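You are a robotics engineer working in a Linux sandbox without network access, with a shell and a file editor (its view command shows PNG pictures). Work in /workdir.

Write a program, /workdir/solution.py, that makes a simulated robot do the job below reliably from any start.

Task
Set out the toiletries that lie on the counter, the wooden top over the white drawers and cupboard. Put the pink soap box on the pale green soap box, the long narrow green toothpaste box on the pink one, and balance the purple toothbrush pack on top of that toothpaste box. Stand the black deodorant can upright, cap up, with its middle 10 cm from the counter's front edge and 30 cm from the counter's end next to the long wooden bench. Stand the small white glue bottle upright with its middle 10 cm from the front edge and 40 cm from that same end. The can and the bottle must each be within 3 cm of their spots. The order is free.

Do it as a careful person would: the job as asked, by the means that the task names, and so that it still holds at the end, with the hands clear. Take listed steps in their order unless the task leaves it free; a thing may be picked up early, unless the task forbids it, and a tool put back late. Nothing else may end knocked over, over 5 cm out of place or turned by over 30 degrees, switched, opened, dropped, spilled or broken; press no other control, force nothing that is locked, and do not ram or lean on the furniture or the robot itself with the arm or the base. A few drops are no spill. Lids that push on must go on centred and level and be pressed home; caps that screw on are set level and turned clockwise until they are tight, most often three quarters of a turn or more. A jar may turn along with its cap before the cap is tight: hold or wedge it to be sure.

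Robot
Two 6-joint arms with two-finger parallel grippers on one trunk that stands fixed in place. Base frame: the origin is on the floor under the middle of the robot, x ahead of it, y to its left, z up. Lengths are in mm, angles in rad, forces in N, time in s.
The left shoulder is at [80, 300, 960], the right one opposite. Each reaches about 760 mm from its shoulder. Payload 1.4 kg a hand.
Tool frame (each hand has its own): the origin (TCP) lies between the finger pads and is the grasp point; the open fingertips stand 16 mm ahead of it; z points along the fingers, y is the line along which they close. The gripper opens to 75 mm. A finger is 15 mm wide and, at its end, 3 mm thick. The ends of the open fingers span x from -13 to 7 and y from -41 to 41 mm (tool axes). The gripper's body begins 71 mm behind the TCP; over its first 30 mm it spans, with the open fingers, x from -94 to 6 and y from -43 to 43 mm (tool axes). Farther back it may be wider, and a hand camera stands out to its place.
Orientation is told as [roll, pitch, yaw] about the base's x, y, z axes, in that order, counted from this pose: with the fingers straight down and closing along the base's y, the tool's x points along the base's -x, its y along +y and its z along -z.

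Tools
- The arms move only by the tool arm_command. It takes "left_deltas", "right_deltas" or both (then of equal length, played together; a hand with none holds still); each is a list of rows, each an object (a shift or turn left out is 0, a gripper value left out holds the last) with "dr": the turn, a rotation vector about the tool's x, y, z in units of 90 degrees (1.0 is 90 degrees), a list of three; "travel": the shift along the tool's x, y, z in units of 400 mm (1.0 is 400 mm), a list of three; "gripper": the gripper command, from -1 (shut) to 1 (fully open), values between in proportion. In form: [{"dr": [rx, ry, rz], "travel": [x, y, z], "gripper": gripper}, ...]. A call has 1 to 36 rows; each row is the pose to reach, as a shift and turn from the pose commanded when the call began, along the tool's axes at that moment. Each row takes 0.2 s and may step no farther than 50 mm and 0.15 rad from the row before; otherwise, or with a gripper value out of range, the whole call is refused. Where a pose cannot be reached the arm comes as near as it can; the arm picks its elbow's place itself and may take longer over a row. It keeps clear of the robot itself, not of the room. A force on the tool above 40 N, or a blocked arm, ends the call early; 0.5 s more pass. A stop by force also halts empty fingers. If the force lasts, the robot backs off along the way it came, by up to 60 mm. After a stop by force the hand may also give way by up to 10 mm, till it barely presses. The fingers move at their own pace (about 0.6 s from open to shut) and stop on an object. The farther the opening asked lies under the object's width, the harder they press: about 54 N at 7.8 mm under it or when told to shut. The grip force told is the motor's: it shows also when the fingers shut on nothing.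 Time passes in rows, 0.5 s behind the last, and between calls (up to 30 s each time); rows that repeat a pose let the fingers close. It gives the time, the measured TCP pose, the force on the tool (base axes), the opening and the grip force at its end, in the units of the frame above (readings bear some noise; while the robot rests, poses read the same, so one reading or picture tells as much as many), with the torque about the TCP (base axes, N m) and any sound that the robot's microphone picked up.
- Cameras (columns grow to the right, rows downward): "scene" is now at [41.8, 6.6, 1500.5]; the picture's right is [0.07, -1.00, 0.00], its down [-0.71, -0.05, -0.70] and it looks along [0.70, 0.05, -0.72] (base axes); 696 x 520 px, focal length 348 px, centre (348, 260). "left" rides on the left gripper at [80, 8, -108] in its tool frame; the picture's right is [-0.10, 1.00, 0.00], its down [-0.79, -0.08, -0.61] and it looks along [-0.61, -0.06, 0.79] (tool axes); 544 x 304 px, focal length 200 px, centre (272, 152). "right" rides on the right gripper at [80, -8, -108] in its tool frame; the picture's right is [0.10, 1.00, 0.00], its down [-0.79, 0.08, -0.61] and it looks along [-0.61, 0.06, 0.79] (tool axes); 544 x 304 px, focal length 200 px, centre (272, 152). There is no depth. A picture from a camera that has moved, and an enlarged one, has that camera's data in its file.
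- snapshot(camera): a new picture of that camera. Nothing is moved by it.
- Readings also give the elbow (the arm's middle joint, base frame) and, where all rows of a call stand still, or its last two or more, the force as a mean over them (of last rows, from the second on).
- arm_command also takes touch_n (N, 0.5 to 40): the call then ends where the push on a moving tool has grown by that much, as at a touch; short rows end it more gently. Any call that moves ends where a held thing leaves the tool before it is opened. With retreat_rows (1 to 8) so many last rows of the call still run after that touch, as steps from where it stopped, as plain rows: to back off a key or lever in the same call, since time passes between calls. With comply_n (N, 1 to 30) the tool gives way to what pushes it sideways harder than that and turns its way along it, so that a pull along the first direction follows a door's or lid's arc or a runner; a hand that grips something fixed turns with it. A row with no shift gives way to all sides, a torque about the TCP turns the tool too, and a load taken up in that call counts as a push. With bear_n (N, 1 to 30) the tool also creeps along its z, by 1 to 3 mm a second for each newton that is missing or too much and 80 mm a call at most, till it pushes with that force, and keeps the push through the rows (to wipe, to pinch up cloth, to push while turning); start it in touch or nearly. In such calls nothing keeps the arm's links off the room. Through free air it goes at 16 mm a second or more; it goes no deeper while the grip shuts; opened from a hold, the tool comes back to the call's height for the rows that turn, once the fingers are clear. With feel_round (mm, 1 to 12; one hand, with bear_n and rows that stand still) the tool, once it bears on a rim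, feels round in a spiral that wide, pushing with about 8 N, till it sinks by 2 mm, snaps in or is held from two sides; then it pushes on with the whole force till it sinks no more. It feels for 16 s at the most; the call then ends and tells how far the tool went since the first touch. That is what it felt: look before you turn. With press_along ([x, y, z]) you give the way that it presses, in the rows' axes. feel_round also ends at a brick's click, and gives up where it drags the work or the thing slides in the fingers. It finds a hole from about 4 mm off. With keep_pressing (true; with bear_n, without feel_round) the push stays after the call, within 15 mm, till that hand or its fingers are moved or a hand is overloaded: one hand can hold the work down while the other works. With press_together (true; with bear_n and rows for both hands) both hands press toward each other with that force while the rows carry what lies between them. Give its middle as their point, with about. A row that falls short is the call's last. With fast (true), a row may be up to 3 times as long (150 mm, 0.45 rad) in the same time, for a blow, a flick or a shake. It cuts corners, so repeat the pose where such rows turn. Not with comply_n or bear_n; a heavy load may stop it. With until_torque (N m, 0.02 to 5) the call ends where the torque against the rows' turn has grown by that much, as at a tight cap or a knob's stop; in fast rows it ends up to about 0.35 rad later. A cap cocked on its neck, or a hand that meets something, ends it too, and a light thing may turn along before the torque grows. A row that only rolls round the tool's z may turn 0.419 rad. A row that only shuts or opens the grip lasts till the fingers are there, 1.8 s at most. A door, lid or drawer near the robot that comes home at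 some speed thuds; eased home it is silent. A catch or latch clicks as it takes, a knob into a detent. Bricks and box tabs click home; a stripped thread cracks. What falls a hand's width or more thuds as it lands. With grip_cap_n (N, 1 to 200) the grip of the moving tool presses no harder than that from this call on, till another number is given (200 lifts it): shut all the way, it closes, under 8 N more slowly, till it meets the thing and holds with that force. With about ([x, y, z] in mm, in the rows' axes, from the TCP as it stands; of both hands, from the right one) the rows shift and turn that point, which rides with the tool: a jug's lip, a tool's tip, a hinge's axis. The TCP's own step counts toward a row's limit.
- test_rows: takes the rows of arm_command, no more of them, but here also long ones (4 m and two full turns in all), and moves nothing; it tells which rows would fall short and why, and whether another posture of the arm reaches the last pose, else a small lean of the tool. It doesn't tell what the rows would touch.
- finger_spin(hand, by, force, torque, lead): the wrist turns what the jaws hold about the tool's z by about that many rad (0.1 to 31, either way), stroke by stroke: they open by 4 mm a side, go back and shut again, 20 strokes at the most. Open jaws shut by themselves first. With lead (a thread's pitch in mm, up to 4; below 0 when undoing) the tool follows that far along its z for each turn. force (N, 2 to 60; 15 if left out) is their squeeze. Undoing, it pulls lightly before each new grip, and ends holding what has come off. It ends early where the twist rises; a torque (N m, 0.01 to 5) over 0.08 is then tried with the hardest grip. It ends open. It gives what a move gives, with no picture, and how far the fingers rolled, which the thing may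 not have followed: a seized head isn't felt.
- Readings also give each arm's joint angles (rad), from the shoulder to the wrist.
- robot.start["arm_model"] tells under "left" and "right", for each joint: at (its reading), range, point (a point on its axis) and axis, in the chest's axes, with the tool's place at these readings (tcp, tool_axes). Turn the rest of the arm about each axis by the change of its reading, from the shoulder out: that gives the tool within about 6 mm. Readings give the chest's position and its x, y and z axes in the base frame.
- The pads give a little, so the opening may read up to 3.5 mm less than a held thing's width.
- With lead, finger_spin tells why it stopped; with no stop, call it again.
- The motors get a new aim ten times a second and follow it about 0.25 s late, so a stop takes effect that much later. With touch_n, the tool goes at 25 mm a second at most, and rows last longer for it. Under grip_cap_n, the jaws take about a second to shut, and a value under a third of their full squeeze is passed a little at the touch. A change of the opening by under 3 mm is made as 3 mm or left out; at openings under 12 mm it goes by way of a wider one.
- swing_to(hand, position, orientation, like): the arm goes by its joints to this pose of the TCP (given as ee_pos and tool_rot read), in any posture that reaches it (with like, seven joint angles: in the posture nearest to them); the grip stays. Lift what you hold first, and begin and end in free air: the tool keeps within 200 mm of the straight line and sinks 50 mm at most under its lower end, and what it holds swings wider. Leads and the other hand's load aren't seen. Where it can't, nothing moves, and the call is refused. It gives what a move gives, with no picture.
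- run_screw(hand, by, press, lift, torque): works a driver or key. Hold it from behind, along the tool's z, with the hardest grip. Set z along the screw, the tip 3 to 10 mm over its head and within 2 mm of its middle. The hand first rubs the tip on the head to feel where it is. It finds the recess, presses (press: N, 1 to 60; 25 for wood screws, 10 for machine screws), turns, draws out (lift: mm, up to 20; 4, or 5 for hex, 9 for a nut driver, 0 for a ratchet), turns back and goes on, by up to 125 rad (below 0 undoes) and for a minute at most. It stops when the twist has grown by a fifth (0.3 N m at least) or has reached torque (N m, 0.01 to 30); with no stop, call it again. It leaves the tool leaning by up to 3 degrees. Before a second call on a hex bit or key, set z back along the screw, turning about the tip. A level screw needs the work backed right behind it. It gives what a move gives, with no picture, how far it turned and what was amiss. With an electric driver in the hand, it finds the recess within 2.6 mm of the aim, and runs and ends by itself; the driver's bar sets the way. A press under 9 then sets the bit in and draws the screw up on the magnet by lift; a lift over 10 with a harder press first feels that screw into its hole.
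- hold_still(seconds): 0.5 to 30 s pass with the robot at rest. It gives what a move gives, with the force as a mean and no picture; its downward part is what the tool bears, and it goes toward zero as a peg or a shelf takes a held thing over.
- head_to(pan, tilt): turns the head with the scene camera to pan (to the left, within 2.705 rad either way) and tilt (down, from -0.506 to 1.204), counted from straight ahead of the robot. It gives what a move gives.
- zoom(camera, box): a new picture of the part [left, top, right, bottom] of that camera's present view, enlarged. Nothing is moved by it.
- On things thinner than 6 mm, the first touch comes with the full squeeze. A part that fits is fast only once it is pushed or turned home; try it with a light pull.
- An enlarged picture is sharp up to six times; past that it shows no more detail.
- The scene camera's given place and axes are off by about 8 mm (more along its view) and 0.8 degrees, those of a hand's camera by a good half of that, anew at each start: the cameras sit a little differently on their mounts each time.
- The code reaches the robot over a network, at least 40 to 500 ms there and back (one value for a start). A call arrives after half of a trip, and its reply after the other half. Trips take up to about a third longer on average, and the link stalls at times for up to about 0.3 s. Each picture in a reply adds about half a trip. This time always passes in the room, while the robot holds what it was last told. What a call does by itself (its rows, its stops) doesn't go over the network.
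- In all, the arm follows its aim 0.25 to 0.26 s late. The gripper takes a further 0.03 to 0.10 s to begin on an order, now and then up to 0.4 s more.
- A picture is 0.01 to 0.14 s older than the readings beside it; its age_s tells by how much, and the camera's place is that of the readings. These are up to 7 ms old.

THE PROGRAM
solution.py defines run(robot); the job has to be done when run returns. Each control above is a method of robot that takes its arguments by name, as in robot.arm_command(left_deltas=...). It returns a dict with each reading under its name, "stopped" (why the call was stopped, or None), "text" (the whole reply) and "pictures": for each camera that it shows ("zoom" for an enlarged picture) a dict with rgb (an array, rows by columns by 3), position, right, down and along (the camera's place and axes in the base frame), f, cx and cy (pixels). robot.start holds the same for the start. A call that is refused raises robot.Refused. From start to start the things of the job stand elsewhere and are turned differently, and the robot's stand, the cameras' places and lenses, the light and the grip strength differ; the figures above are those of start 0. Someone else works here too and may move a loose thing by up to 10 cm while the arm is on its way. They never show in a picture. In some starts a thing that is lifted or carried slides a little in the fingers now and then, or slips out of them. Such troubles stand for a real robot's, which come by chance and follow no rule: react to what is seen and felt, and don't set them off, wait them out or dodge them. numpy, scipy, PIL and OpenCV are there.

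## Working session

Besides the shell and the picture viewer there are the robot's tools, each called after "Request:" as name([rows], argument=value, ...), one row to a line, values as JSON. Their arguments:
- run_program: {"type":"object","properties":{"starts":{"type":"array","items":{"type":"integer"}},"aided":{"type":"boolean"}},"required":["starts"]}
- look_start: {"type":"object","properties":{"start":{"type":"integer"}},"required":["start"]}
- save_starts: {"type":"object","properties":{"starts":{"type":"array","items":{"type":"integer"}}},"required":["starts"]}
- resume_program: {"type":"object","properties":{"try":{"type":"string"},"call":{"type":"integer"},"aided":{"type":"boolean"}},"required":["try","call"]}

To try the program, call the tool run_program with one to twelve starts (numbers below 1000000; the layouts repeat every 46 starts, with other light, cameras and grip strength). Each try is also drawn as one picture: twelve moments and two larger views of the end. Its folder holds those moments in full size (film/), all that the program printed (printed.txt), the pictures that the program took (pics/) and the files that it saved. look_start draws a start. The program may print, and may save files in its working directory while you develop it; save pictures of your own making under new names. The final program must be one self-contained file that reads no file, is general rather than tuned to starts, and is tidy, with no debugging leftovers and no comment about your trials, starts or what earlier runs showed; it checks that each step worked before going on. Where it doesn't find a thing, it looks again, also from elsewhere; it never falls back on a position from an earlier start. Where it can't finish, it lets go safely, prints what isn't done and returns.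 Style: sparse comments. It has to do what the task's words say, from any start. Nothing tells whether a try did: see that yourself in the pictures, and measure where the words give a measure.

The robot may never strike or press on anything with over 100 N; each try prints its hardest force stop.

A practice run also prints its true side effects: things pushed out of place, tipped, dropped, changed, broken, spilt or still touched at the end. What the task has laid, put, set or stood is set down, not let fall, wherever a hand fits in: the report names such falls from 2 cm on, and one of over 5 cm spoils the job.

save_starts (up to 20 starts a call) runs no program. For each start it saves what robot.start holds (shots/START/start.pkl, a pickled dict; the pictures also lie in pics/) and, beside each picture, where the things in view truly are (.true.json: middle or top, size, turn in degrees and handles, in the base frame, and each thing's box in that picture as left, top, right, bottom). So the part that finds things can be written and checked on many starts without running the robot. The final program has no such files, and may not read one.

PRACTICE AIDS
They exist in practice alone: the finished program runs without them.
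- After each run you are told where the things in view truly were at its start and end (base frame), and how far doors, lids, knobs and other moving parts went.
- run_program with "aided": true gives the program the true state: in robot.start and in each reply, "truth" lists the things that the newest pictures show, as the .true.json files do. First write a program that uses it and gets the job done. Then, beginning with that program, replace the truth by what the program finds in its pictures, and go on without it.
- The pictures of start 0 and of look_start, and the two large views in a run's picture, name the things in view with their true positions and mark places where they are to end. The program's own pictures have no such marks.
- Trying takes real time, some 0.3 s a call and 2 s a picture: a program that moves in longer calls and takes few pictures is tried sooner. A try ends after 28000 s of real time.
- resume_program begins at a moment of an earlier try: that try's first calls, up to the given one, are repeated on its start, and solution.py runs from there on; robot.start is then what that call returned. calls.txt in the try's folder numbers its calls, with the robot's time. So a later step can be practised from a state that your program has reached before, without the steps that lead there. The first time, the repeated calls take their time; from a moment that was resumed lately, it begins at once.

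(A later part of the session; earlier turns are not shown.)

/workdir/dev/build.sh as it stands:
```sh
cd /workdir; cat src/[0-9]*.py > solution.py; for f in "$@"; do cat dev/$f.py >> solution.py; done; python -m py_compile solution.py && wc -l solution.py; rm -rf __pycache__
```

Request:
run_program(starts=[0,3,5,6,8])

```text
start 0: the program ran to its end; ended at 606 s after 230 calls; force stops 0; side effects: toothpaste tipped; toothbrush tipped; toothbrush was dropped, not set down; picture: runs/026_start0/film.png
truly, at the start (base frame, mm): soap box middle [396.0, 73.0, 915.0], turned -149.0 degrees; soap box middle [374.0, -86.0, 915.0], turned 117.0 degrees; toothpaste box middle [414.0, -310.0, 917.0], turned -173.0 degrees; toothbrush pack middle [628.0, -185.0, 907.0], turned 71.0 degrees; deodorant can middle [420.0, 278.0, 924.0], turned 180.0 degrees; counter top [618.0, 130.0, 900.0], turned 90.0 degrees; glue bottle middle [553.0, 174.0, 944.0], turned 120.0 degrees; deodorant cap middle [420.0, 328.0, 924.0], turned 180.0 degrees; orange juice bottle middle [530.0, 460.0, 1016.0], turned -100.0 degrees; glue cap middle [553.0, 174.0, 993.0], turned 120.0 degrees; drink can middle [490.0, 560.0, 957.0], turned -100.0 degrees; top drawer unit drawer middle [577.0, 430.0, 781.0], slid to 0.0 (shut 0.0, open 475.0)
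truly, at the end (base frame, mm): soap box middle [361.0, -86.0, 946.0], turned 114.0 degrees; soap box middle [362.0, -85.0, 915.0], turned 114.0 degrees; toothpaste box middle [360.0, -87.0, 982.0], turned -67.0 degrees; toothbrush pack middle [469.0, -91.0, 907.0], turned 107.0 degrees; deodorant can middle [420.0, 278.0, 924.0], turned 180.0 degrees; counter top [618.0, 130.0, 900.0], turned 90.0 degrees; glue bottle middle [553.0, 174.0, 944.0], turned 120.0 degrees; deodorant cap middle [420.0, 328.0, 924.0], turned 180.0 degrees; drink can middle [490.0, 560.0, 957.0], turned -100.0 degrees; lid middle [530.0, 460.0, 1129.0], turned -100.0 degrees; orange juice bottle middle [530.0, 460.0, 1016.0], turned -100.0 degrees
truly, parts that move: top drawer unit drawer slides from 0 (shut) to 475 (open) mm: 0 at the start, 0 to 0 on the way, 0 at the end; left stock cupboard door turns from 0 (shut) to 108 (open) degrees: 0 at the start, 0 to 0 on the way, 0 at the end; right stock cupboard door turns from 0 (shut) to 108 (open) degrees: 0 at the start, 0 to 0 on the way, 0 at the end; light switch rocker turns from -7 (shut) to 7 (open) degrees: 7 at the start, 7 to 7 on the way, 7 at the end
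pink [33:DROP pink] >pink [48:the pink soap box is not where it was seen] pink paste [93:DROP paste] paste [102:the toothpaste box is not where it was seen] paste [112:the toothpaste box is not where it was seen] paste [129:the grip on the toothpaste box is wrong] paste [140:the toothpaste box is not where it was seen] paste pack [188:DROP pack] pack [197:the toothbrush pack is not where it was seen] pack [206:the toothbrush pack is not where it was seen] pack [216:the toothbrush pack is not where it was seen] pack [225:the toothbrush pack is not where it was seen] [230:Stopped, as too many steps went wrong. Not in place: toothbrush pack] real 685

start 3: the program ran to its end; ended at 428 s after 225 calls; force stops 0; side effects: toothpaste tipped; toothbrush on the floor; toothbrush was dropped, not set down; picture: runs/026_start3/film.png
truly, at the start (base frame, mm): soap box middle [505.0, 63.0, 915.0], turned 6.0 degrees; soap box middle [529.0, -182.0, 915.0], turned 126.0 degrees; toothpaste box middle [499.0, -388.0, 917.0], turned 4.0 degrees; toothbrush pack middle [701.0, -117.0, 907.0], turned 136.0 degrees; deodorant can middle [520.0, 228.0, 924.0], turned 180.0 degrees; counter top [718.0, 80.0, 900.0], turned 90.0 degrees; glue bottle middle [659.0, 124.0, 944.0], turned 49.0 degrees; deodorant cap middle [520.0, 278.0, 924.0], turned 180.0 degrees; orange juice bottle middle [630.0, 410.0, 1016.0], turned -100.0 degrees; drink can middle [590.0, 510.0, 957.0], turned -100.0 degrees; top drawer unit drawer middle [677.0, 380.0, 781.0], slid to 0.0 (shut 0.0, open 475.0); glue cap middle [659.0, 124.0, 993.0], turned 49.0 degrees; lid middle [630.0, 410.0, 1129.0], turned -100.0 degrees; second drawer unit drawer middle [677.0, 380.0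, 637.0], slid to 0.0 (shut 0.0, open 475.0); right stock cupboard door middle [477.0, -269.0, 511.0], turned to 0.0 degrees (shut 0.0, open 108.0)
truly, at the end (base frame, mm): soap box middle [528.0, -181.0, 946.0], turned -53.0 degrees; soap box middle [529.0, -181.0, 915.0], turned 128.0 degrees; toothpaste box middle [530.0, -180.0, 982.0], turned -44.0 degrees; toothbrush pack middle [273.0, -272.0, 7.0], turned 148.0 degrees; deodorant can middle [520.0, 228.0, 924.0], turned 180.0 degrees; counter top [718.0, 80.0, 900.0], turned 90.0 degrees; glue bottle middle [659.0, 124.0, 944.0], turned 49.0 degrees; drink can middle [590.0, 510.0, 957.0], turned -100.0 degrees
truly, parts that move: top drawer unit drawer slides from 0 (shut) to 475 (open) mm: 0 at the start, 0 to 0 on the way, 0 at the end; second drawer unit drawer slides from 0 (shut) to 475 (open) mm: 0 at the start, 0 to 0 on the way, 0 at the end; right stock cupboard door turns from 0 (shut) to 108 (open) degrees: 0 at the start, 0 to 0 on the way, 0 at the end; left stock cupboard door turns from 0 (shut) to 108 (open) degrees: 0 at the start, 0 to 0 on the way, 0 at the end
>pack pink [59:DROP pink] pink paste [103:DROP paste] paste pack [157:DROP pack] [225:Stopped, as there is no way forward. Not in place: toothbrush pack] real 482

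start 5: the program ran to its end; ended at 536 s after 269 calls; force stops 0; side effects: toothpaste tipped; toothbrush tipped; picture: runs/026_start5/film.png
truly, at the start (base frame, mm): soap box middle [435.0, 0.0, 915.0], turned 5.0 degrees; soap box middle [458.0, -224.0, 915.0], turned 109.0 degrees; toothpaste box middle [556.0, -187.0, 917.0], turned -90.0 degrees; toothbrush pack middle [668.0, -80.0, 907.0], turned -96.0 degrees; deodorant can middle [470.0, 278.0, 924.0], turned 180.0 degrees; counter top [668.0, 130.0, 900.0], turned 90.0 degrees; glue bottle middle [594.0, 143.0, 944.0], turned 75.0 degrees; deodorant cap middle [470.0, 328.0, 924.0], turned 180.0 degrees; orange juice bottle middle [580.0, 460.0, 1016.0], turned -100.0 degrees; glue cap middle [594.0, 143.0, 993.0], turned 74.0 degrees; drink can middle [540.0, 560.0, 957.0], turned -100.0 degrees; top drawer unit drawer middle [627.0, 430.0, 781.0], slid to 0.0 (shut 0.0, open 475.0); lid middle [580.0, 460.0, 1129.0], turned -100.0 degrees; right stock cupboard door middle [427.0, -219.0, 511.0], turned to 0.0 degrees (shut 0.0, open 108.0); second drawer unit drawer middle [627.0, 430.0, 637.0], slid to 0.0 (shut 0.0, open 475.0)
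truly, at the end (base frame, mm): soap box middle [458.0, -223.0, 946.0], turned -68.0 degrees; soap box middle [455.0, -223.0, 915.0], turned 111.0 degrees; toothpaste box middle [460.0, -222.0, 979.0], turned 128.0 degrees; toothbrush pack middle [533.0, -122.0, 907.0], turned -52.0 degrees; deodorant can middle [470.0, 278.0, 924.0], turned 180.0 degrees; counter top [668.0, 130.0, 900.0], turned 90.0 degrees; glue bottle middle [594.0, 143.0, 944.0], turned 75.0 degrees; deodorant cap middle [470.0, 328.0, 924.0], turned 180.0 degrees; drink can middle [540.0, 560.0, 957.0], turned -100.0 degrees; lid middle [580.0, 460.0, 1129.0], turned -100.0 degrees; orange juice bottle middle [580.0, 460.0, 1016.0], turned -100.0 degrees
truly, parts that move: top drawer unit drawer slides from 0 (shut) to 475 (open) mm: 0 at the start, 0 to 0 on the way, 0 at the end; right stock cupboard door turns from 0 (shut) to 108 (open) degrees: 0 at the start, 0 to 0 on the way, 0 at the end; second drawer unit drawer slides from 0 (shut) to 475 (open) mm: 0 at the start, 0 to 0 on the way, 0 at the end; left stock cupboard door turns from 0 (shut) to 108 (open) degrees: 0 at the start, 0 to 0 on the way, 0 at the end
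>pack >paste pink [56:the pink soap box is not where it was seen] pink [71:the toothpaste box is not where it was seen] pink [91:DROP pink] pack >pink pink paste [195:DROP paste] paste pack [244:DROP pack] pack [263:the grip on the toothbrush pack is wrong] [269:Stopped, as too many steps went wrong. Not in place: toothbrush pack] real 620

start 6: the program ran to its end; ended at 419 s after 224 calls; force stops 0; side effects: toothpaste tipped; picture: runs/026_start6/film.png
truly, at the start (base frame, mm): soap box middle [418.0, 35.0, 915.0], turned -69.0 degrees; soap box middle [414.0, -103.0, 915.0], turned 116.0 degrees; toothpaste box middle [412.0, -322.0, 917.0], turned 65.0 degrees; toothbrush pack middle [620.0, -167.0, 907.0], turned 127.0 degrees; deodorant can middle [421.0, 228.0, 924.0], turned 180.0 degrees; counter top [618.0, 80.0, 900.0], turned 90.0 degrees; glue bottle middle [536.0, 104.0, 944.0], turned -54.0 degrees; glue cap middle [536.0, 104.0, 993.0], turned -54.0 degrees; orange juice bottle middle [530.0, 410.0, 1016.0], turned -100.0 degrees; top drawer unit drawer middle [577.0, 380.0, 781.0], slid to 0.0 (shut 0.0, open 475.0); drink can middle [490.0, 510.0, 957.0], turned -100.0 degrees; lid middle [530.0, 410.0, 1129.0], turned -100.0 degrees; right stock cupboard door middle [377.0, -269.0, 511.0], turned to 0.0 degrees (shut 0.0, open 108.0); second drawer unit drawer middle [577.0, 380.0, 637.0], slid to 0.0 (shut 0.0, open 475.0); left stock cupboard door middle [377.0, 29.0, 511.0], turned to 0.0 degrees (shut 0.0, open 108.0)
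truly, at the end (base frame, mm): soap box middle [415.0, -104.0, 946.0], turned -63.0 degrees; soap box middle [413.0, -103.0, 915.0], turned 116.0 degrees; toothpaste box middle [418.0, -102.0, 982.0], turned 87.0 degrees; toothbrush pack middle [417.0, -104.0, 1009.0], turned 87.0 degrees; deodorant can middle [420.0, 228.0, 924.0], turned 180.0 degrees; counter top [618.0, 80.0, 900.0], turned 90.0 degrees; glue bottle middle [536.0, 104.0, 944.0], turned -54.0 degrees; drink can middle [490.0, 510.0, 957.0], turned -100.0 degrees; deodorant cap middle [420.0, 278.0, 924.0], turned 180.0 degrees; lid middle [530.0, 410.0, 1129.0], turned -100.0 degrees; orange juice bottle middle [530.0, 410.0, 1016.0], turned -100.0 degrees
truly, parts that move: top drawer unit drawer slides from 0 (shut) to 475 (open) mm: 0 at the start, 0 to 0 on the way, 0 at the end; right stock cupboard door turns from 0 (shut) to 108 (open) degrees: 0 at the start, 0 to 0 on the way, 0 at the end; second drawer unit drawer slides from 0 (shut) to 475 (open) mm: 0 at the start, 0 to 0 on the way, 0 at the end; left stock cupboard door turns from 0 (shut) to 108 (open) degrees: 0 at the start, 0 to 0 on the way, 0 at the end
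pink [35:DROP pink] pink paste [82:DROP paste] paste [94:the toothpaste box is not where it was seen] paste [103:the toothpaste box is not where it was seen] paste [120:the grip on the toothpaste box is wrong] paste [134:the toothpaste box is not where it was seen] paste pack [190:DROP pack] pack [224:All toiletries are set out.] real 478

start 8: the program ran to its end; ended at 573 s after 254 calls; force stops 0; side effects: toothpaste tipped; toothbrush tipped; toothbrush was dropped, not set down; picture: runs/026_start8/film.png
truly, at the start (base frame, mm): soap box middle [488.0, -42.0, 915.0], turned -95.0 degrees; soap box middle [422.0, -209.0, 915.0], turned 84.0 degrees; toothpaste box middle [501.0, -186.0, 917.0], turned 82.0 degrees; toothbrush pack middle [632.0, -158.0, 907.0], turned -106.0 degrees; deodorant can middle [470.0, 278.0, 924.0], turned 180.0 degrees; counter top [668.0, 130.0, 900.0], turned 90.0 degrees; glue bottle middle [600.0, 310.0, 944.0], turned -10.0 degrees; deodorant cap middle [470.0, 328.0, 924.0], turned 180.0 degrees; glue cap middle [600.0, 310.0, 993.0], turned -10.0 degrees; orange juice bottle middle [580.0, 460.0, 1016.0], turned -100.0 degrees; drink can middle [540.0, 560.0, 957.0], turned -100.0 degrees; top drawer unit drawer middle [627.0, 430.0, 781.0], slid to 0.0 (shut 0.0, open 475.0); right stock cupboard door middle [427.0, -219.0, 511.0], turned to 0.0 degrees (shut 0.0, open 108.0); lid middle [580.0, 460.0, 1129.0], turned -100.0 degrees; second drawer unit drawer middle [627.0, 430.0, 637.0], slid to 0.0 (shut 0.0, open 475.0)
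truly, at the end (base frame, mm): soap box middle [426.0, -211.0, 946.0], turned -96.0 degrees; soap box middle [422.0, -209.0, 915.0], turned 84.0 degrees; toothpaste box middle [426.0, -213.0, 982.0], turned 76.0 degrees; toothbrush pack middle [515.0, -250.0, 907.0], turned -112.0 degrees; deodorant can middle [470.0, 278.0, 924.0], turned 180.0 degrees; counter top [668.0, 130.0, 900.0], turned 90.0 degrees; glue bottle middle [600.0, 310.0, 944.0], turned -10.0 degrees; deodorant cap middle [470.0, 328.0, 924.0], turned 180.0 degrees; drink can middle [540.0, 560.0, 957.0], turned -100.0 degrees; lid middle [580.0, 460.0, 1129.0], turned -100.0 degrees; orange juice bottle middle [580.0, 460.0, 1016.0], turned -100.0 degrees
truly, parts that move: top drawer unit drawer slides from 0 (shut) to 475 (open) mm: 0 at the start, 0 to 0 on the way, 0 at the end; right stock cupboard door turns from 0 (shut) to 108 (open) degrees: 0 at the start, 0 to 0 on the way, 0 at the end; second drawer unit drawer slides from 0 (shut) to 475 (open) mm: 0 at the start, 0 to 0 on the way, 0 at the end; left stock cupboard door turns from 0 (shut) to 108 (open) degrees: 0 at the start, 0 to 0 on the way, 0 at the end; light switch rocker turns from -7 (shut) to 7 (open) degrees: 7 at the start, 7 to 7 on the way, 7 at the end
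>paste pink [49:DROP pink] >pink [62:the pink soap box is not where it was seen] pink >pack paste [128:DROP paste] >paste paste [155:the toothpaste box is not where it was seen] paste [169:the toothpaste box is not where it was seen] paste pack [222:DROP pack] pack [231:the toothbrush pack is not where it was seen] pack [241:the toothbrush pack is not where it was seen] pack [250:the toothbrush pack is not where it was seen] [254:Stopped, as too many steps went wrong. Not in place: toothbrush pack] real 642
```

```bash
cd /workdir && cp -r src /tmp/src_026 && sh dev/build.sh hooks
```

```text
1837 solution.py
```

Request:
run_program(starts=[170,171,173,174,175,176,177,178,179,180,181,182])

```text
start 170: the program ran to its end; ended at 308 s after 180 calls; force stops 0; side effects: none; picture: runs/027_start170/film.png
truly, at the start (base frame, mm): soap box middle [480.0, 39.0, 915.0], turned -142.0 degrees; soap box middle [425.0, -280.0, 915.0], turned 175.0 degrees; toothpaste box middle [518.0, -405.0, 917.0], turned -138.0 degrees; toothbrush pack middle [704.0, -230.0, 907.0], turned -81.0 degrees; deodorant can middle [470.0, 178.0, 924.0], turned 180.0 degrees; counter top [668.0, 30.0, 900.0], turned 90.0 degrees; glue bottle middle [582.0, 214.0, 944.0], turned -30.0 degrees; deodorant cap middle [470.0, 228.0, 924.0], turned 180.0 degrees; drink can middle [540.0, 460.0, 957.0], turned -100.0 degrees; orange juice bottle middle [580.0, 360.0, 1016.0], turned -100.0 degrees; glue cap middle [582.0, 214.0, 993.0], turned -30.0 degrees; top drawer unit drawer middle [627.0, 330.0, 781.0], slid to 0.0 (shut 0.0, open 475.0); lid middle [580.0, 360.0, 1129.0], turned -100.0 degrees; right stock cupboard door middle [427.0, -319.0, 511.0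], turned to 0.0 degrees (shut 0.0, open 108.0); second drawer unit drawer middle [627.0, 330.0, 637.0], slid to 0.0 (shut 0.0, open 475.0)
truly, at the end (base frame, mm): soap box middle [426.0, -281.0, 946.0], turned 175.0 degrees; soap box middle [425.0, -280.0, 915.0], turned 175.0 degrees; toothpaste box middle [425.0, -280.0, 979.0], turned 175.0 degrees; toothbrush pack middle [430.0, -283.0, 1003.0], turned -5.0 degrees; deodorant can middle [489.0, 239.0, 958.0], turned 150.0 degrees; counter top [668.0, 30.0, 900.0], turned 90.0 degrees; glue bottle middle [494.0, 136.0, 944.0], turned -48.0 degrees; drink can middle [540.0, 460.0, 957.0], turned -100.0 degrees; deodorant cap middle [489.0, 239.0, 1008.0], turned 150.0 degrees
truly, parts that move: top drawer unit drawer slides from 0 (shut) to 475 (open) mm: 0 at the start, 0 to 0 on the way, 0 at the end; right stock cupboard door turns from 0 (shut) to 108 (open) degrees: 0 at the start, 0 to 0 on the way, 0 at the end; second drawer unit drawer slides from 0 (shut) to 475 (open) mm: 0 at the start, 0 to 0 on the way, 0 at the end; parcel scale tare button slides from 0 (shut) to 2 (open) mm: -0 at the start, -0 to -0 on the way, -0 at the end; light switch rocker turns from -7 (shut) to 7 (open) degrees: 7 at the start, 7 to 7 on the way, 7 at the end; left stock cupboard door turns from 0 (shut) to 108 (open) degrees: 0 at the start, 0 to 0 on the way, 0 at the end
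can glue >pack pink [102:the pink soap box is not where it was seen] pink paste pack [180:All toiletries are set out.] real 382

start 171: the program ran to its end; ended at 372 s after 179 calls; force stops 0; side effects: none; picture: runs/027_start171/film.png
truly, at the start (base frame, mm): soap box middle [483.0, 98.0, 915.0], turned -78.0 degrees; soap box middle [474.0, -19.0, 915.0], turned 170.0 degrees; toothpaste box middle [431.0, -211.0, 917.0], turned 101.0 degrees; toothbrush pack middle [656.0, -202.0, 907.0], turned 89.0 degrees; deodorant can middle [470.0, 328.0, 924.0], turned 180.0 degrees; counter top [668.0, 180.0, 900.0], turned 90.0 degrees; glue bottle middle [575.0, 281.0, 944.0], turned 168.0 degrees; glue cap middle [575.0, 281.0, 993.0], turned 168.0 degrees; orange juice bottle middle [580.0, 510.0, 1016.0], turned -100.0 degrees; top drawer unit drawer middle [627.0, 480.0, 781.0], slid to 0.0 (shut 0.0, open 475.0); drink can middle [540.0, 610.0, 957.0], turned -100.0 degrees; right stock cupboard door middle [427.0, -169.0, 511.0], turned to 0.0 degrees (shut 0.0, open 108.0); lid middle [580.0, 510.0, 1129.0], turned -100.0 degrees; left stock cupboard door middle [427.0, 129.0, 511.0], turned to 0.0 degrees (shut 0.0, open 108.0); second drawer unit drawer middle [627.0, 480.0, 637.0], slid to 0.0 (shut 0.0, open 475.0)
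truly, at the end (base frame, mm): soap box middle [474.0, -22.0, 946.0], turned -11.0 degrees; soap box middle [474.0, -19.0, 915.0], turned 170.0 degrees; toothpaste box middle [472.0, -22.0, 979.0], turned -11.0 degrees; toothbrush pack middle [470.0, -24.0, 1003.0], turned -11.0 degrees; deodorant can middle [492.0, 388.0, 958.0], turned 50.0 degrees; counter top [668.0, 180.0, 900.0], turned 90.0 degrees; glue bottle middle [492.0, 291.0, 944.0], turned -143.0 degrees; deodorant cap middle [492.0, 388.0, 1008.0], turned 50.0 degrees; drink can middle [540.0, 610.0, 957.0], turned -100.0 degrees; glue cap middle [492.0, 291.0, 993.0], turned -143.0 degrees; lid middle [580.0, 510.0, 1129.0], turned -100.0 degrees; orange juice bottle middle [580.0, 510.0, 1016.0], turned -100.0 degrees
truly, parts that move: top drawer unit drawer slides from 0 (shut) to 475 (open) mm: 0 at the start, 0 to 0 on the way, 0 at the end; right stock cupboard door turns from 0 (shut) to 108 (open) degrees: 0 at the start, 0 to 0 on the way, 0 at the end; left stock cupboard door turns from 0 (shut) to 108 (open) degrees: 0 at the start, 0 to 0 on the way, 0 at the end; second drawer unit drawer slides from 0 (shut) to 475 (open) mm: 0 at the start, 0 to 0 on the way, 0 at the end
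can glue >pack pink paste pack [179:All toiletries are set out.] real 442

start 173: the program ran to its end; ended at 323 s after 165 calls; force stops 0; side effects: none; picture: runs/027_start173/film.png
truly, at the start (base frame, mm): soap box middle [508.0, -5.0, 915.0], turned -47.0 degrees; soap box middle [495.0, -129.0, 915.0], turned 17.0 degrees; toothpaste box middle [579.0, -337.0, 917.0], turned -159.0 degrees; toothbrush pack middle [675.0, -120.0, 907.0], turned 81.0 degrees; deodorant can middle [520.0, 228.0, 924.0], turned 180.0 degrees; counter top [718.0, 80.0, 900.0], turned 90.0 degrees; glue bottle middle [666.0, 213.0, 944.0], turned 147.0 degrees; deodorant cap middle [520.0, 278.0, 924.0], turned 180.0 degrees; orange juice bottle middle [630.0, 410.0, 1016.0], turned -100.0 degrees; drink can middle [590.0, 510.0, 957.0], turned -100.0 degrees; glue cap middle [666.0, 213.0, 993.0], turned 147.0 degrees; top drawer unit drawer middle [677.0, 380.0, 781.0], slid to 0.0 (shut 0.0, open 475.0); lid middle [630.0, 410.0, 1129.0], turned -100.0 degrees; second drawer unit drawer middle [677.0, 380.0, 637.0], slid to 0.0 (shut 0.0, open 475.0); right stock cupboard door middle [477.0, -269.0, 511.0], turned to 0.0 degrees (shut 0.0, open 108.0)
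truly, at the end (base frame, mm): soap box middle [493.0, -130.0, 946.0], turned -21.0 degrees; soap box middle [495.0, -129.0, 915.0], turned 17.0 degrees; toothpaste box middle [491.0, -131.0, 979.0], turned 158.0 degrees; toothbrush pack middle [494.0, -135.0, 1003.0], turned -22.0 degrees; deodorant can middle [541.0, 290.0, 958.0], turned 164.0 degrees; counter top [718.0, 80.0, 900.0], turned 90.0 degrees; glue bottle middle [541.0, 186.0, 944.0], turned 154.0 degrees; drink can middle [590.0, 510.0, 957.0], turned -100.0 degrees; deodorant cap middle [541.0, 290.0, 1008.0], turned 164.0 degrees
truly, parts that move: top drawer unit drawer slides from 0 (shut) to 475 (open) mm: 0 at the start, 0 to 0 on the way, 0 at the end; second drawer unit drawer slides from 0 (shut) to 475 (open) mm: 0 at the start, 0 to 0 on the way, 0 at the end; right stock cupboard door turns from 0 (shut) to 108 (open) degrees: 0 at the start, 0 to 0 on the way, 0 at the end; left stock cupboard door turns from 0 (shut) to 108 (open) degrees: 0 at the start, 0 to 0 on the way, 0 at the end
can glue >pack pink paste pack [165:All toiletries are set out.] real 399

start 174: the program ran to its end; ended at 327 s after 169 calls; force stops 0; side effects: none; picture: runs/027_start174/film.png
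truly, at the start (base frame, mm): soap box middle [462.0, 76.0, 915.0], turned 43.0 degrees; soap box middle [464.0, -75.0, 915.0], turned 73.0 degrees; toothpaste box middle [497.0, -341.0, 917.0], turned 80.0 degrees; toothbrush pack middle [706.0, -252.0, 907.0], turned 119.0 degrees; deodorant can middle [470.0, 228.0, 924.0], turned 180.0 degrees; counter top [668.0, 80.0, 900.0], turned 90.0 degrees; glue bottle middle [610.0, 167.0, 944.0], turned -16.0 degrees; deodorant cap middle [470.0, 278.0, 924.0], turned 180.0 degrees; orange juice bottle middle [580.0, 410.0, 1016.0], turned -100.0 degrees; drink can middle [540.0, 510.0, 957.0], turned -100.0 degrees; top drawer unit drawer middle [627.0, 380.0, 781.0], slid to 0.0 (shut 0.0, open 475.0); glue cap middle [610.0, 167.0, 993.0], turned -16.0 degrees; lid middle [580.0, 410.0, 1129.0], turned -100.0 degrees; right stock cupboard door middle [427.0, -269.0, 511.0], turned to 0.0 degrees (shut 0.0, open 108.0); second drawer unit drawer middle [627.0, 380.0, 637.0], slid to 0.0 (shut 0.0, open 475.0)
truly, at the end (base frame, mm): soap box middle [465.0, -76.0, 946.0], turned 73.0 degrees; soap box middle [464.0, -75.0, 915.0], turned 73.0 degrees; toothpaste box middle [466.0, -76.0, 979.0], turned 73.0 degrees; toothbrush pack middle [469.0, -69.0, 1003.0], turned -107.0 degrees; deodorant can middle [492.0, 290.0, 958.0], turned 164.0 degrees; counter top [668.0, 80.0, 900.0], turned 90.0 degrees; glue bottle middle [490.0, 185.0, 944.0], turned 34.0 degrees; drink can middle [540.0, 510.0, 957.0], turned -100.0 degrees; deodorant cap middle [492.0, 290.0, 1008.0], turned 164.0 degrees; lid middle [580.0, 410.0, 1129.0], turned -100.0 degrees
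truly, parts that move: top drawer unit drawer slides from 0 (shut) to 475 (open) mm: 0 at the start, 0 to 0 on the way, 0 at the end; right stock cupboard door turns from 0 (shut) to 108 (open) degrees: 0 at the start, 0 to 0 on the way, 0 at the end; second drawer unit drawer slides from 0 (shut) to 475 (open) mm: 0 at the start, 0 to 0 on the way, 0 at the end; left stock cupboard door turns from 0 (shut) to 108 (open) degrees: 0 at the start, 0 to 0 on the way, 0 at the end; light switch rocker turns from -7 (shut) to 7 (open) degrees: 7 at the start, 7 to 7 on the way, 7 at the end
can glue >pack pink paste pack [169:All toiletries are set out.] real 395

start 175: the program ran to its end; ended at 372 s after 211 calls; force stops 0; side effects: none; picture: runs/027_start175/film.png
truly, at the start (base frame, mm): soap box middle [472.0, 46.0, 915.0], turned 43.0 degrees; soap box middle [472.0, -120.0, 915.0], turned 24.0 degrees; toothpaste box middle [530.0, -283.0, 917.0], turned -119.0 degrees; toothbrush pack middle [712.0, -225.0, 907.0], turned 148.0 degrees; deodorant can middle [470.0, 278.0, 924.0], turned 180.0 degrees; counter top [668.0, 130.0, 900.0], turned 90.0 degrees; glue bottle middle [606.0, 180.0, 944.0], turned 103.0 degrees; deodorant cap middle [470.0, 328.0, 924.0], turned 180.0 degrees; orange juice bottle middle [580.0, 460.0, 1016.0], turned -100.0 degrees; glue cap middle [606.0, 180.0, 993.0], turned 103.0 degrees; drink can middle [540.0, 560.0, 957.0], turned -100.0 degrees; top drawer unit drawer middle [627.0, 430.0, 781.0], slid to 0.0 (shut 0.0, open 475.0); right stock cupboard door middle [427.0, -219.0, 511.0], turned to 0.0 degrees (shut 0.0, open 108.0); lid middle [580.0, 460.0, 1129.0], turned -100.0 degrees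; second drawer unit drawer middle [627.0, 430.0, 637.0], slid to 0.0 (shut 0.0, open 475.0)
truly, at the end (base frame, mm): soap box middle [474.0, -121.0, 946.0], turned 24.0 degrees; soap box middle [472.0, -120.0, 915.0], turned 24.0 degrees; toothpaste box middle [474.0, -123.0, 979.0], turned -157.0 degrees; toothbrush pack middle [470.0, -120.0, 1003.0], turned -157.0 degrees; deodorant can middle [490.0, 340.0, 958.0], turned 173.0 degrees; counter top [668.0, 130.0, 900.0], turned 90.0 degrees; glue bottle middle [493.0, 236.0, 944.0], turned -166.0 degrees; deodorant cap middle [490.0, 340.0, 1008.0], turned 173.0 degrees; drink can middle [540.0, 560.0, 957.0], turned -100.0 degrees; lid middle [580.0, 460.0, 1129.0], turned -100.0 degrees; orange juice bottle middle [580.0, 460.0, 1016.0], turned -100.0 degrees
truly, parts that move: top drawer unit drawer slides from 0 (shut) to 475 (open) mm: 0 at the start, 0 to 0 on the way, 0 at the end; right stock cupboard door turns from 0 (shut) to 108 (open) degrees: 0 at the start, 0 to 0 on the way, 0 at the end; second drawer unit drawer slides from 0 (shut) to 475 (open) mm: 0 at the start, 0 to 0 on the way, 0 at the end; light switch rocker turns from -7 (shut) to 7 (open) degrees: 7 at the start, 7 to 7 on the way, 7 at the end; left stock cupboard door turns from 0 (shut) to 108 (open) degrees: 0 at the start, 0 to 0 on the way, 0 at the end
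can glue >pack pink >pack paste pack [211:All toiletries are set out.] real 454

start 176: the program ran to its end; ended at 298 s after 164 calls; force stops 0; side effects: none; picture: runs/027_start176/film.png
truly, at the start (base frame, mm): soap box middle [497.0, 83.0, 915.0], turned -64.0 degrees; soap box middle [486.0, -143.0, 915.0], turned 4.0 degrees; toothpaste box middle [519.0, -370.0, 917.0], turned 157.0 degrees; toothbrush pack middle [693.0, -171.0, 907.0], turned -130.0 degrees; deodorant can middle [520.0, 228.0, 924.0], turned 180.0 degrees; counter top [718.0, 80.0, 900.0], turned 90.0 degrees; glue bottle middle [622.0, 244.0, 944.0], turned 136.0 degrees; deodorant cap middle [520.0, 278.0, 924.0], turned 180.0 degrees; glue cap middle [622.0, 244.0, 993.0], turned 136.0 degrees; orange juice bottle middle [630.0, 410.0, 1016.0], turned -100.0 degrees; drink can middle [590.0, 510.0, 957.0], turned -100.0 degrees; top drawer unit drawer middle [677.0, 380.0, 781.0], slid to 0.0 (shut 0.0, open 475.0); lid middle [630.0, 410.0, 1129.0], turned -100.0 degrees; second drawer unit drawer middle [677.0, 380.0, 637.0], slid to 0.0 (shut 0.0, open 475.0); right stock cupboard door middle [477.0, -269.0, 511.0], turned to 0.0 degrees (shut 0.0, open 108.0)
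truly, at the end (base frame, mm): soap box middle [488.0, -141.0, 946.0], turned -33.0 degrees; soap box middle [486.0, -143.0, 915.0], turned 4.0 degrees; toothpaste box middle [488.0, -140.0, 979.0], turned 146.0 degrees; toothbrush pack middle [490.0, -142.0, 1003.0], turned 146.0 degrees; deodorant can middle [543.0, 289.0, 958.0], turned 168.0 degrees; counter top [718.0, 80.0, 900.0], turned 90.0 degrees; glue bottle middle [545.0, 186.0, 944.0], turned 119.0 degrees
truly, parts that move: top drawer unit drawer slides from 0 (shut) to 475 (open) mm: 0 at the start, 0 to 0 on the way, 0 at the end; second drawer unit drawer slides from 0 (shut) to 475 (open) mm: 0 at the start, 0 to 0 on the way, 0 at the end; right stock cupboard door turns from 0 (shut) to 108 (open) degrees: 0 at the start, 0 to 0 on the way, 0 at the end; left stock cupboard door turns from 0 (shut) to 108 (open) degrees: 0 at the start, 0 to 0 on the way, 0 at the end
can [25:the deodorant can cannot be reached that way] can pink glue paste pack [164:All toiletries are set out.] real 358

start 177: the program ran to its end; ended at 351 s after 200 calls; force stops 0; side effects: none; picture: runs/027_start177/film.png
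truly, at the start (base frame, mm): soap box middle [518.0, 77.0, 915.0], turned 117.0 degrees; soap box middle [494.0, -65.0, 915.0], turned -128.0 degrees; toothpaste box middle [500.0, -247.0, 917.0], turned 177.0 degrees; toothbrush pack middle [748.0, -121.0, 907.0], turned 107.0 degrees; deodorant can middle [520.0, 328.0, 924.0], turned 180.0 degrees; counter top [718.0, 180.0, 900.0], turned 90.0 degrees; glue bottle middle [658.0, 299.0, 944.0], turned 72.0 degrees; deodorant cap middle [520.0, 378.0, 924.0], turned 180.0 degrees; glue cap middle [658.0, 299.0, 993.0], turned 72.0 degrees; orange juice bottle middle [630.0, 510.0, 1016.0], turned -100.0 degrees; top drawer unit drawer middle [677.0, 480.0, 781.0], slid to 0.0 (shut 0.0, open 475.0); drink can middle [590.0, 610.0, 957.0], turned -100.0 degrees; lid middle [630.0, 510.0, 1129.0], turned -100.0 degrees; second drawer unit drawer middle [677.0, 480.0, 637.0], slid to 0.0 (shut 0.0, open 475.0); left stock cupboard door middle [477.0, 129.0, 511.0], turned to 0.0 degrees (shut 0.0, open 108.0); right stock cupboard door middle [477.0, -169.0, 511.0], turned to 0.0 degrees (shut 0.0, open 108.0)
truly, at the end (base frame, mm): soap box middle [497.0, -66.0, 946.0], turned 96.0 degrees; soap box middle [494.0, -65.0, 915.0], turned -128.0 degrees; toothpaste box middle [499.0, -69.0, 979.0], turned -91.0 degrees; toothbrush pack middle [500.0, -70.0, 1003.0], turned 97.0 degrees; deodorant can middle [550.0, 387.0, 958.0], turned 123.0 degrees; counter top [718.0, 180.0, 900.0], turned 90.0 degrees; glue bottle middle [542.0, 288.0, 944.0], turned 79.0 degrees; deodorant cap middle [550.0, 387.0, 1008.0], turned 123.0 degrees
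truly, parts that move: top drawer unit drawer slides from 0 (shut) to 475 (open) mm: 0 at the start, 0 to 0 on the way, 0 at the end; second drawer unit drawer slides from 0 (shut) to 475 (open) mm: 0 at the start, 0 to 0 on the way, 0 at the end; left stock cupboard door turns from 0 (shut) to 108 (open) degrees: 0 at the start, 0 to 0 on the way, 0 at the end; right stock cupboard door turns from 0 (shut) to 108 (open) degrees: 0 at the start, 0 to 0 on the way, 0 at the end; light switch rocker turns from -7 (shut) to 7 (open) degrees: 7 at the start, 7 to 7 on the way, 7 at the end
can glue >pack >pack pink paste pack [200:All toiletries are set out.] real 433

start 178: the program ran to its end; ended at 294 s after 155 calls; force stops 0; side effects: none; picture: runs/027_start178/film.png
truly, at the start (base frame, mm): soap box middle [477.0, 50.0, 915.0], turned -154.0 degrees; soap box middle [441.0, -68.0, 915.0], turned -92.0 degrees; toothpaste box middle [488.0, -314.0, 917.0], turned 52.0 degrees; toothbrush pack middle [694.0, -186.0, 907.0], turned -136.0 degrees; deodorant can middle [470.0, 278.0, 924.0], turned 180.0 degrees; counter top [668.0, 130.0, 900.0], turned 90.0 degrees; glue bottle middle [597.0, 164.0, 944.0], turned -92.0 degrees; deodorant cap middle [470.0, 328.0, 924.0], turned 180.0 degrees; orange juice bottle middle [580.0, 460.0, 1016.0], turned -100.0 degrees; glue cap middle [597.0, 164.0, 993.0], turned -92.0 degrees; drink can middle [540.0, 560.0, 957.0], turned -100.0 degrees; top drawer unit drawer middle [627.0, 430.0, 781.0], slid to 0.0 (shut 0.0, open 475.0); lid middle [580.0, 460.0, 1129.0], turned -100.0 degrees; right stock cupboard door middle [427.0, -219.0, 511.0], turned to 0.0 degrees (shut 0.0,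 open 108.0); second drawer unit drawer middle [627.0, 430.0, 637.0], slid to 0.0 (shut 0.0, open 475.0)
truly, at the end (base frame, mm): soap box middle [444.0, -69.0, 946.0], turned -93.0 degrees; soap box middle [441.0, -67.0, 915.0], turned -92.0 degrees; toothpaste box middle [445.0, -69.0, 979.0], turned 86.0 degrees; toothbrush pack middle [447.0, -64.0, 1003.0], turned -94.0 degrees; deodorant can middle [492.0, 341.0, 958.0], turned 173.0 degrees; counter top [668.0, 130.0, 900.0], turned 90.0 degrees; glue bottle middle [494.0, 237.0, 944.0], turned -15.0 degrees; deodorant cap middle [492.0, 341.0, 1008.0], turned 173.0 degrees; drink can middle [540.0, 560.0, 957.0], turned -100.0 degrees; lid middle [580.0, 460.0, 1129.0], turned -100.0 degrees; orange juice bottle middle [580.0, 460.0, 1016.0], turned -100.0 degrees; glue cap middle [494.0, 237.0, 993.0], turned -15.0 degrees
truly, parts that move: top drawer unit drawer slides from 0 (shut) to 475 (open) mm: 0 at the start, 0 to 0 on the way, 0 at the end; right stock cupboard door turns from 0 (shut) to 108 (open) degrees: 0 at the start, 0 to 0 on the way, 0 at the end; second drawer unit drawer slides from 0 (shut) to 475 (open) mm: 0 at the start, 0 to 0 on the way, 0 at the end; left stock cupboard door turns from 0 (shut) to 108 (open) degrees: 0 at the start, 0 to 0 on the way, 0 at the end; light switch rocker turns from -7 (shut) to 7 (open) degrees: 7 at the start, 7 to 7 on the way, 7 at the end
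can glue pink [75:the pink soap box is not where it was seen] pink paste pack [155:All toiletries are set out.] real 366

start 179: the program ran to its end; ended at 263 s after 159 calls; force stops 0; side effects: none; picture: runs/027_start179/film.png
truly, at the start (base frame, mm): soap box middle [461.0, 22.0, 915.0], turned -110.0 degrees; soap box middle [438.0, -141.0, 915.0], turned 105.0 degrees; toothpaste box middle [475.0, -291.0, 917.0], turned 33.0 degrees; toothbrush pack middle [712.0, -201.0, 907.0], turned -175.0 degrees; deodorant can middle [470.0, 278.0, 924.0], turned 180.0 degrees; counter top [668.0, 130.0, 900.0], turned 90.0 degrees; glue bottle middle [575.0, 169.0, 944.0], turned -133.0 degrees; deodorant cap middle [470.0, 328.0, 924.0], turned 180.0 degrees; glue cap middle [575.0, 169.0, 993.0], turned -133.0 degrees; orange juice bottle middle [580.0, 460.0, 1016.0], turned -100.0 degrees; drink can middle [540.0, 560.0, 957.0], turned -100.0 degrees; top drawer unit drawer middle [627.0, 430.0, 781.0], slid to 0.0 (shut 0.0, open 475.0); right stock cupboard door middle [427.0, -219.0, 511.0], turned to 0.0 degrees (shut 0.0, open 108.0); lid middle [580.0, 460.0, 1129.0], turned -100.0 degrees; second drawer unit drawer middle [627.0, 430.0, 637.0], slid to 0.0 (shut 0.0, open 475.0)
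truly, at the end (base frame, mm): soap box middle [440.0, -144.0, 946.0], turned -97.0 degrees; soap box middle [438.0, -141.0, 915.0], turned 105.0 degrees; toothpaste box middle [444.0, -146.0, 979.0], turned 83.0 degrees; toothbrush pack middle [447.0, -146.0, 1003.0], turned -98.0 degrees; deodorant can middle [494.0, 337.0, 958.0], turned 162.0 degrees; counter top [668.0, 130.0, 900.0], turned 90.0 degrees; glue bottle middle [491.0, 240.0, 944.0], turned -102.0 degrees; deodorant cap middle [494.0, 337.0, 1008.0], turned 162.0 degrees; drink can middle [540.0, 560.0, 957.0], turned -100.0 degrees; lid middle [580.0, 460.0, 1129.0], turned -100.0 degrees; orange juice bottle middle [580.0, 460.0, 1016.0], turned -100.0 degrees; glue cap middle [491.0, 240.0, 993.0], turned -102.0 degrees
truly, parts that move: top drawer unit drawer slides from 0 (shut) to 475 (open) mm: 0 at the start, 0 to 0 on the way, 0 at the end; right stock cupboard door turns from 0 (shut) to 108 (open) degrees: 0 at the start, 0 to 0 on the way, 0 at the end; second drawer unit drawer slides from 0 (shut) to 475 (open) mm: 0 at the start, 0 to 0 on the way, 0 at the end; left stock cupboard door turns from 0 (shut) to 108 (open) degrees: 0 at the start, 0 to 0 on the way, 0 at the end; light switch rocker turns from -7 (shut) to 7 (open) degrees: 7 at the start, 7 to 7 on the way, 7 at the end
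can glue pink paste pack [159:All toiletries are set out.] real 331

start 180: the program ran to its end; ended at 815 s after 363 calls; force stops 0; side effects: toothpaste tipped; picture: runs/027_start180/film.png
truly, at the start (base frame, mm): soap box middle [473.0, 28.0, 915.0], turned 67.0 degrees; soap box middle [483.0, -246.0, 915.0], turned -106.0 degrees; toothpaste box middle [651.0, -244.0, 917.0], turned -89.0 degrees; toothbrush pack middle [590.0, -200.0, 907.0], turned -90.0 degrees; deodorant can middle [470.0, 278.0, 924.0], turned 180.0 degrees; counter top [668.0, 130.0, 900.0], turned 90.0 degrees; glue bottle middle [602.0, 262.0, 944.0], turned -77.0 degrees; deodorant cap middle [470.0, 328.0, 924.0], turned 180.0 degrees; glue cap middle [602.0, 262.0, 993.0], turned -77.0 degrees; orange juice bottle middle [580.0, 460.0, 1016.0], turned -100.0 degrees; drink can middle [540.0, 560.0, 957.0], turned -100.0 degrees; top drawer unit drawer middle [627.0, 430.0, 781.0], slid to 0.0 (shut 0.0, open 475.0); lid middle [580.0, 460.0, 1129.0], turned -100.0 degrees; right stock cupboard door middle [427.0, -219.0, 511.0], turned to 0.0 degrees (shut 0.0, open 108.0); second drawer unit drawer middle [627.0, 430.0, 637.0], slid to 0.0 (shut 0.0, open 475.0)
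truly, at the end (base frame, mm): soap box middle [480.0, -243.0, 946.0], turned 70.0 degrees; soap box middle [480.0, -244.0, 915.0], turned -108.0 degrees; toothpaste box middle [419.0, -221.0, 920.0], turned -104.0 degrees; toothbrush pack middle [480.0, -237.0, 969.0], turned -142.0 degrees; deodorant can middle [490.0, 340.0, 958.0], turned 172.0 degrees; counter top [668.0, 130.0, 900.0], turned 90.0 degrees; glue bottle middle [496.0, 233.0, 944.0], turned -69.0 degrees; deodorant cap middle [490.0, 340.0, 1008.0], turned 172.0 degrees; drink can middle [540.0, 560.0, 957.0], turned -100.0 degrees; lid middle [580.0, 460.0, 1129.0], turned -100.0 degrees; orange juice bottle middle [580.0, 460.0, 1016.0], turned -100.0 degrees; glue cap middle [496.0, 233.0, 993.0], turned -69.0 degrees
truly, parts that move: top drawer unit drawer slides from 0 (shut) to 475 (open) mm: 0 at the start, 0 to 0 on the way, 0 at the end; right stock cupboard door turns from 0 (shut) to 108 (open) degrees: 0 at the start, 0 to 0 on the way, 0 at the end; second drawer unit drawer slides from 0 (shut) to 475 (open) mm: 0 at the start, 0 to 0 on the way, 0 at the end; light switch rocker turns from -7 (shut) to 7 (open) degrees: 7 at the start, 7 to 7 on the way, 7 at the end; left stock cupboard door turns from 0 (shut) to 108 (open) degrees: 0 at the start, 0 to 0 on the way, 0 at the end
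can glue >paste >pack >paste >paste pink [150:the pink soap box is not where it was seen] >paste >paste pink [215:the toothpaste box is not where it was seen] >paste paste [255:the toothpaste box is not where it was seen] >paste >pack paste pack >pack [355:the pink soap box is not where it was seen] [363:Stopped, as too many steps went wrong. Not in place: toothpaste box, toothbrush pack] real 991

start 181: the program ran to its end; ended at 418 s after 194 calls; force stops 0; side effects: none; picture: runs/027_start181/film.png
truly, at the start (base frame, mm): soap box middle [520.0, 13.0, 915.0], turned 106.0 degrees; soap box middle [480.0, -189.0, 915.0], turned 86.0 degrees; toothpaste box middle [638.0, -268.0, 917.0], turned -33.0 degrees; toothbrush pack middle [733.0, -86.0, 907.0], turned -133.0 degrees; deodorant can middle [520.0, 278.0, 924.0], turned 180.0 degrees; counter top [718.0, 130.0, 900.0], turned 90.0 degrees; glue bottle middle [654.0, 278.0, 944.0], turned 52.0 degrees; deodorant cap middle [520.0, 328.0, 924.0], turned 180.0 degrees; glue cap middle [654.0, 278.0, 993.0], turned 52.0 degrees; orange juice bottle middle [630.0, 460.0, 1016.0], turned -100.0 degrees; top drawer unit drawer middle [677.0, 430.0, 781.0], slid to 0.0 (shut 0.0, open 475.0); drink can middle [590.0, 560.0, 957.0], turned -100.0 degrees; lid middle [630.0, 460.0, 1129.0], turned -100.0 degrees; right stock cupboard door middle [477.0, -219.0, 511.0], turned to 0.0 degrees (shut 0.0, open 108.0); second drawer unit drawer middle [677.0, 430.0, 637.0], slid to 0.0 (shut 0.0, open 475.0); left stock cupboard door middle [477.0, 79.0, 511.0], turned to 0.0 degrees (shut 0.0, open 108.0)
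truly, at the end (base frame, mm): soap box middle [484.0, -191.0, 946.0], turned 79.0 degrees; soap box middle [480.0, -189.0, 915.0], turned 86.0 degrees; toothpaste box middle [487.0, -192.0, 979.0], turned 64.0 degrees; toothbrush pack middle [491.0, -189.0, 1003.0], turned -124.0 degrees; deodorant can middle [540.0, 342.0, 958.0], turned 176.0 degrees; counter top [718.0, 130.0, 900.0], turned 90.0 degrees; glue bottle middle [548.0, 241.0, 944.0], turned 40.0 degrees; deodorant cap middle [540.0, 342.0, 1008.0], turned 176.0 degrees
truly, parts that move: top drawer unit drawer slides from 0 (shut) to 475 (open) mm: 0 at the start, 0 to 0 on the way, 0 at the end; right stock cupboard door turns from 0 (shut) to 108 (open) degrees: 0 at the start, 0 to 0 on the way, 0 at the end; second drawer unit drawer slides from 0 (shut) to 475 (open) mm: 0 at the start, 0 to 0 on the way, 0 at the end; left stock cupboard door turns from 0 (shut) to 108 (open) degrees: 0 at the start, 0 to 0 on the way, 0 at the end
can glue >pink >paste pink paste pack [194:All toiletries are set out.] real 476

start 182: the program ran to its end; ended at 334 s after 187 calls; force stops 0; side effects: none; picture: runs/027_start182/film.png
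truly, at the start (base frame, mm): soap box middle [461.0, 74.0, 915.0], turned -86.0 degrees; soap box middle [462.0, -137.0, 915.0], turned -15.0 degrees; toothpaste box middle [488.0, -283.0, 917.0], turned -117.0 degrees; toothbrush pack middle [616.0, -123.0, 907.0], turned 71.0 degrees; deodorant can middle [470.0, 278.0, 924.0], turned 180.0 degrees; counter top [668.0, 130.0, 900.0], turned 90.0 degrees; glue bottle middle [579.0, 269.0, 944.0], turned 54.0 degrees; deodorant cap middle [470.0, 328.0, 924.0], turned 180.0 degrees; glue cap middle [579.0, 269.0, 993.0], turned 54.0 degrees; orange juice bottle middle [580.0, 460.0, 1016.0], turned -100.0 degrees; drink can middle [540.0, 560.0, 957.0], turned -100.0 degrees; top drawer unit drawer middle [627.0, 430.0, 781.0], slid to 0.0 (shut 0.0, open 475.0); right stock cupboard door middle [427.0, -219.0, 511.0], turned to 0.0 degrees (shut 0.0, open 108.0); lid middle [580.0, 460.0, 1129.0], turned -100.0 degrees; second drawer unit drawer middle [627.0, 430.0, 637.0], slid to 0.0 (shut 0.0, open 475.0); left stock cupboard door middle [427.0, 79.0, 511.0], turned to 0.0 degrees (shut 0.0, open 108.0)
truly, at the end (base frame, mm): soap box middle [461.0, -138.0, 946.0], turned 165.0 degrees; soap box middle [462.0, -137.0, 915.0], turned -15.0 degrees; toothpaste box middle [461.0, -137.0, 979.0], turned 165.0 degrees; toothbrush pack middle [464.0, -138.0, 1003.0], turned -16.0 degrees; deodorant can middle [489.0, 337.0, 958.0], turned 162.0 degrees; counter top [668.0, 130.0, 900.0], turned 90.0 degrees; glue bottle middle [491.0, 234.0, 944.0], turned 50.0 degrees; deodorant cap middle [489.0, 337.0, 1008.0], turned 162.0 degrees; drink can middle [540.0, 560.0, 957.0], turned -100.0 degrees; lid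 middle [580.0, 460.0, 1129.0], turned -100.0 degrees; orange juice bottle middle [580.0, 460.0, 1016.0], turned -100.0 degrees
truly, parts that move: top drawer unit drawer slides from 0 (shut) to 475 (open) mm: 0 at the start, 0 to 0 on the way, 0 at the end; right stock cupboard door turns from 0 (shut) to 108 (open) degrees: 0 at the start, 0 to 0 on the way, 0 at the end; second drawer unit drawer slides from 0 (shut) to 475 (open) mm: 0 at the start, 0 to 0 on the way, 0 at the end; left stock cupboard door turns from 0 (shut) to 108 (open) degrees: 0 at the start, 0 to 0 on the way, 0 at the end
can glue pink paste pack [145:STOP stopped in row 6 (right hand): the held thing left the tool; the commanded pose is now the measured one] [145:stopped in row 6 (right hand): the held thing left the tool; the commanded pose is now the measured one] pack [187:All toiletries are set out.] real 411
```

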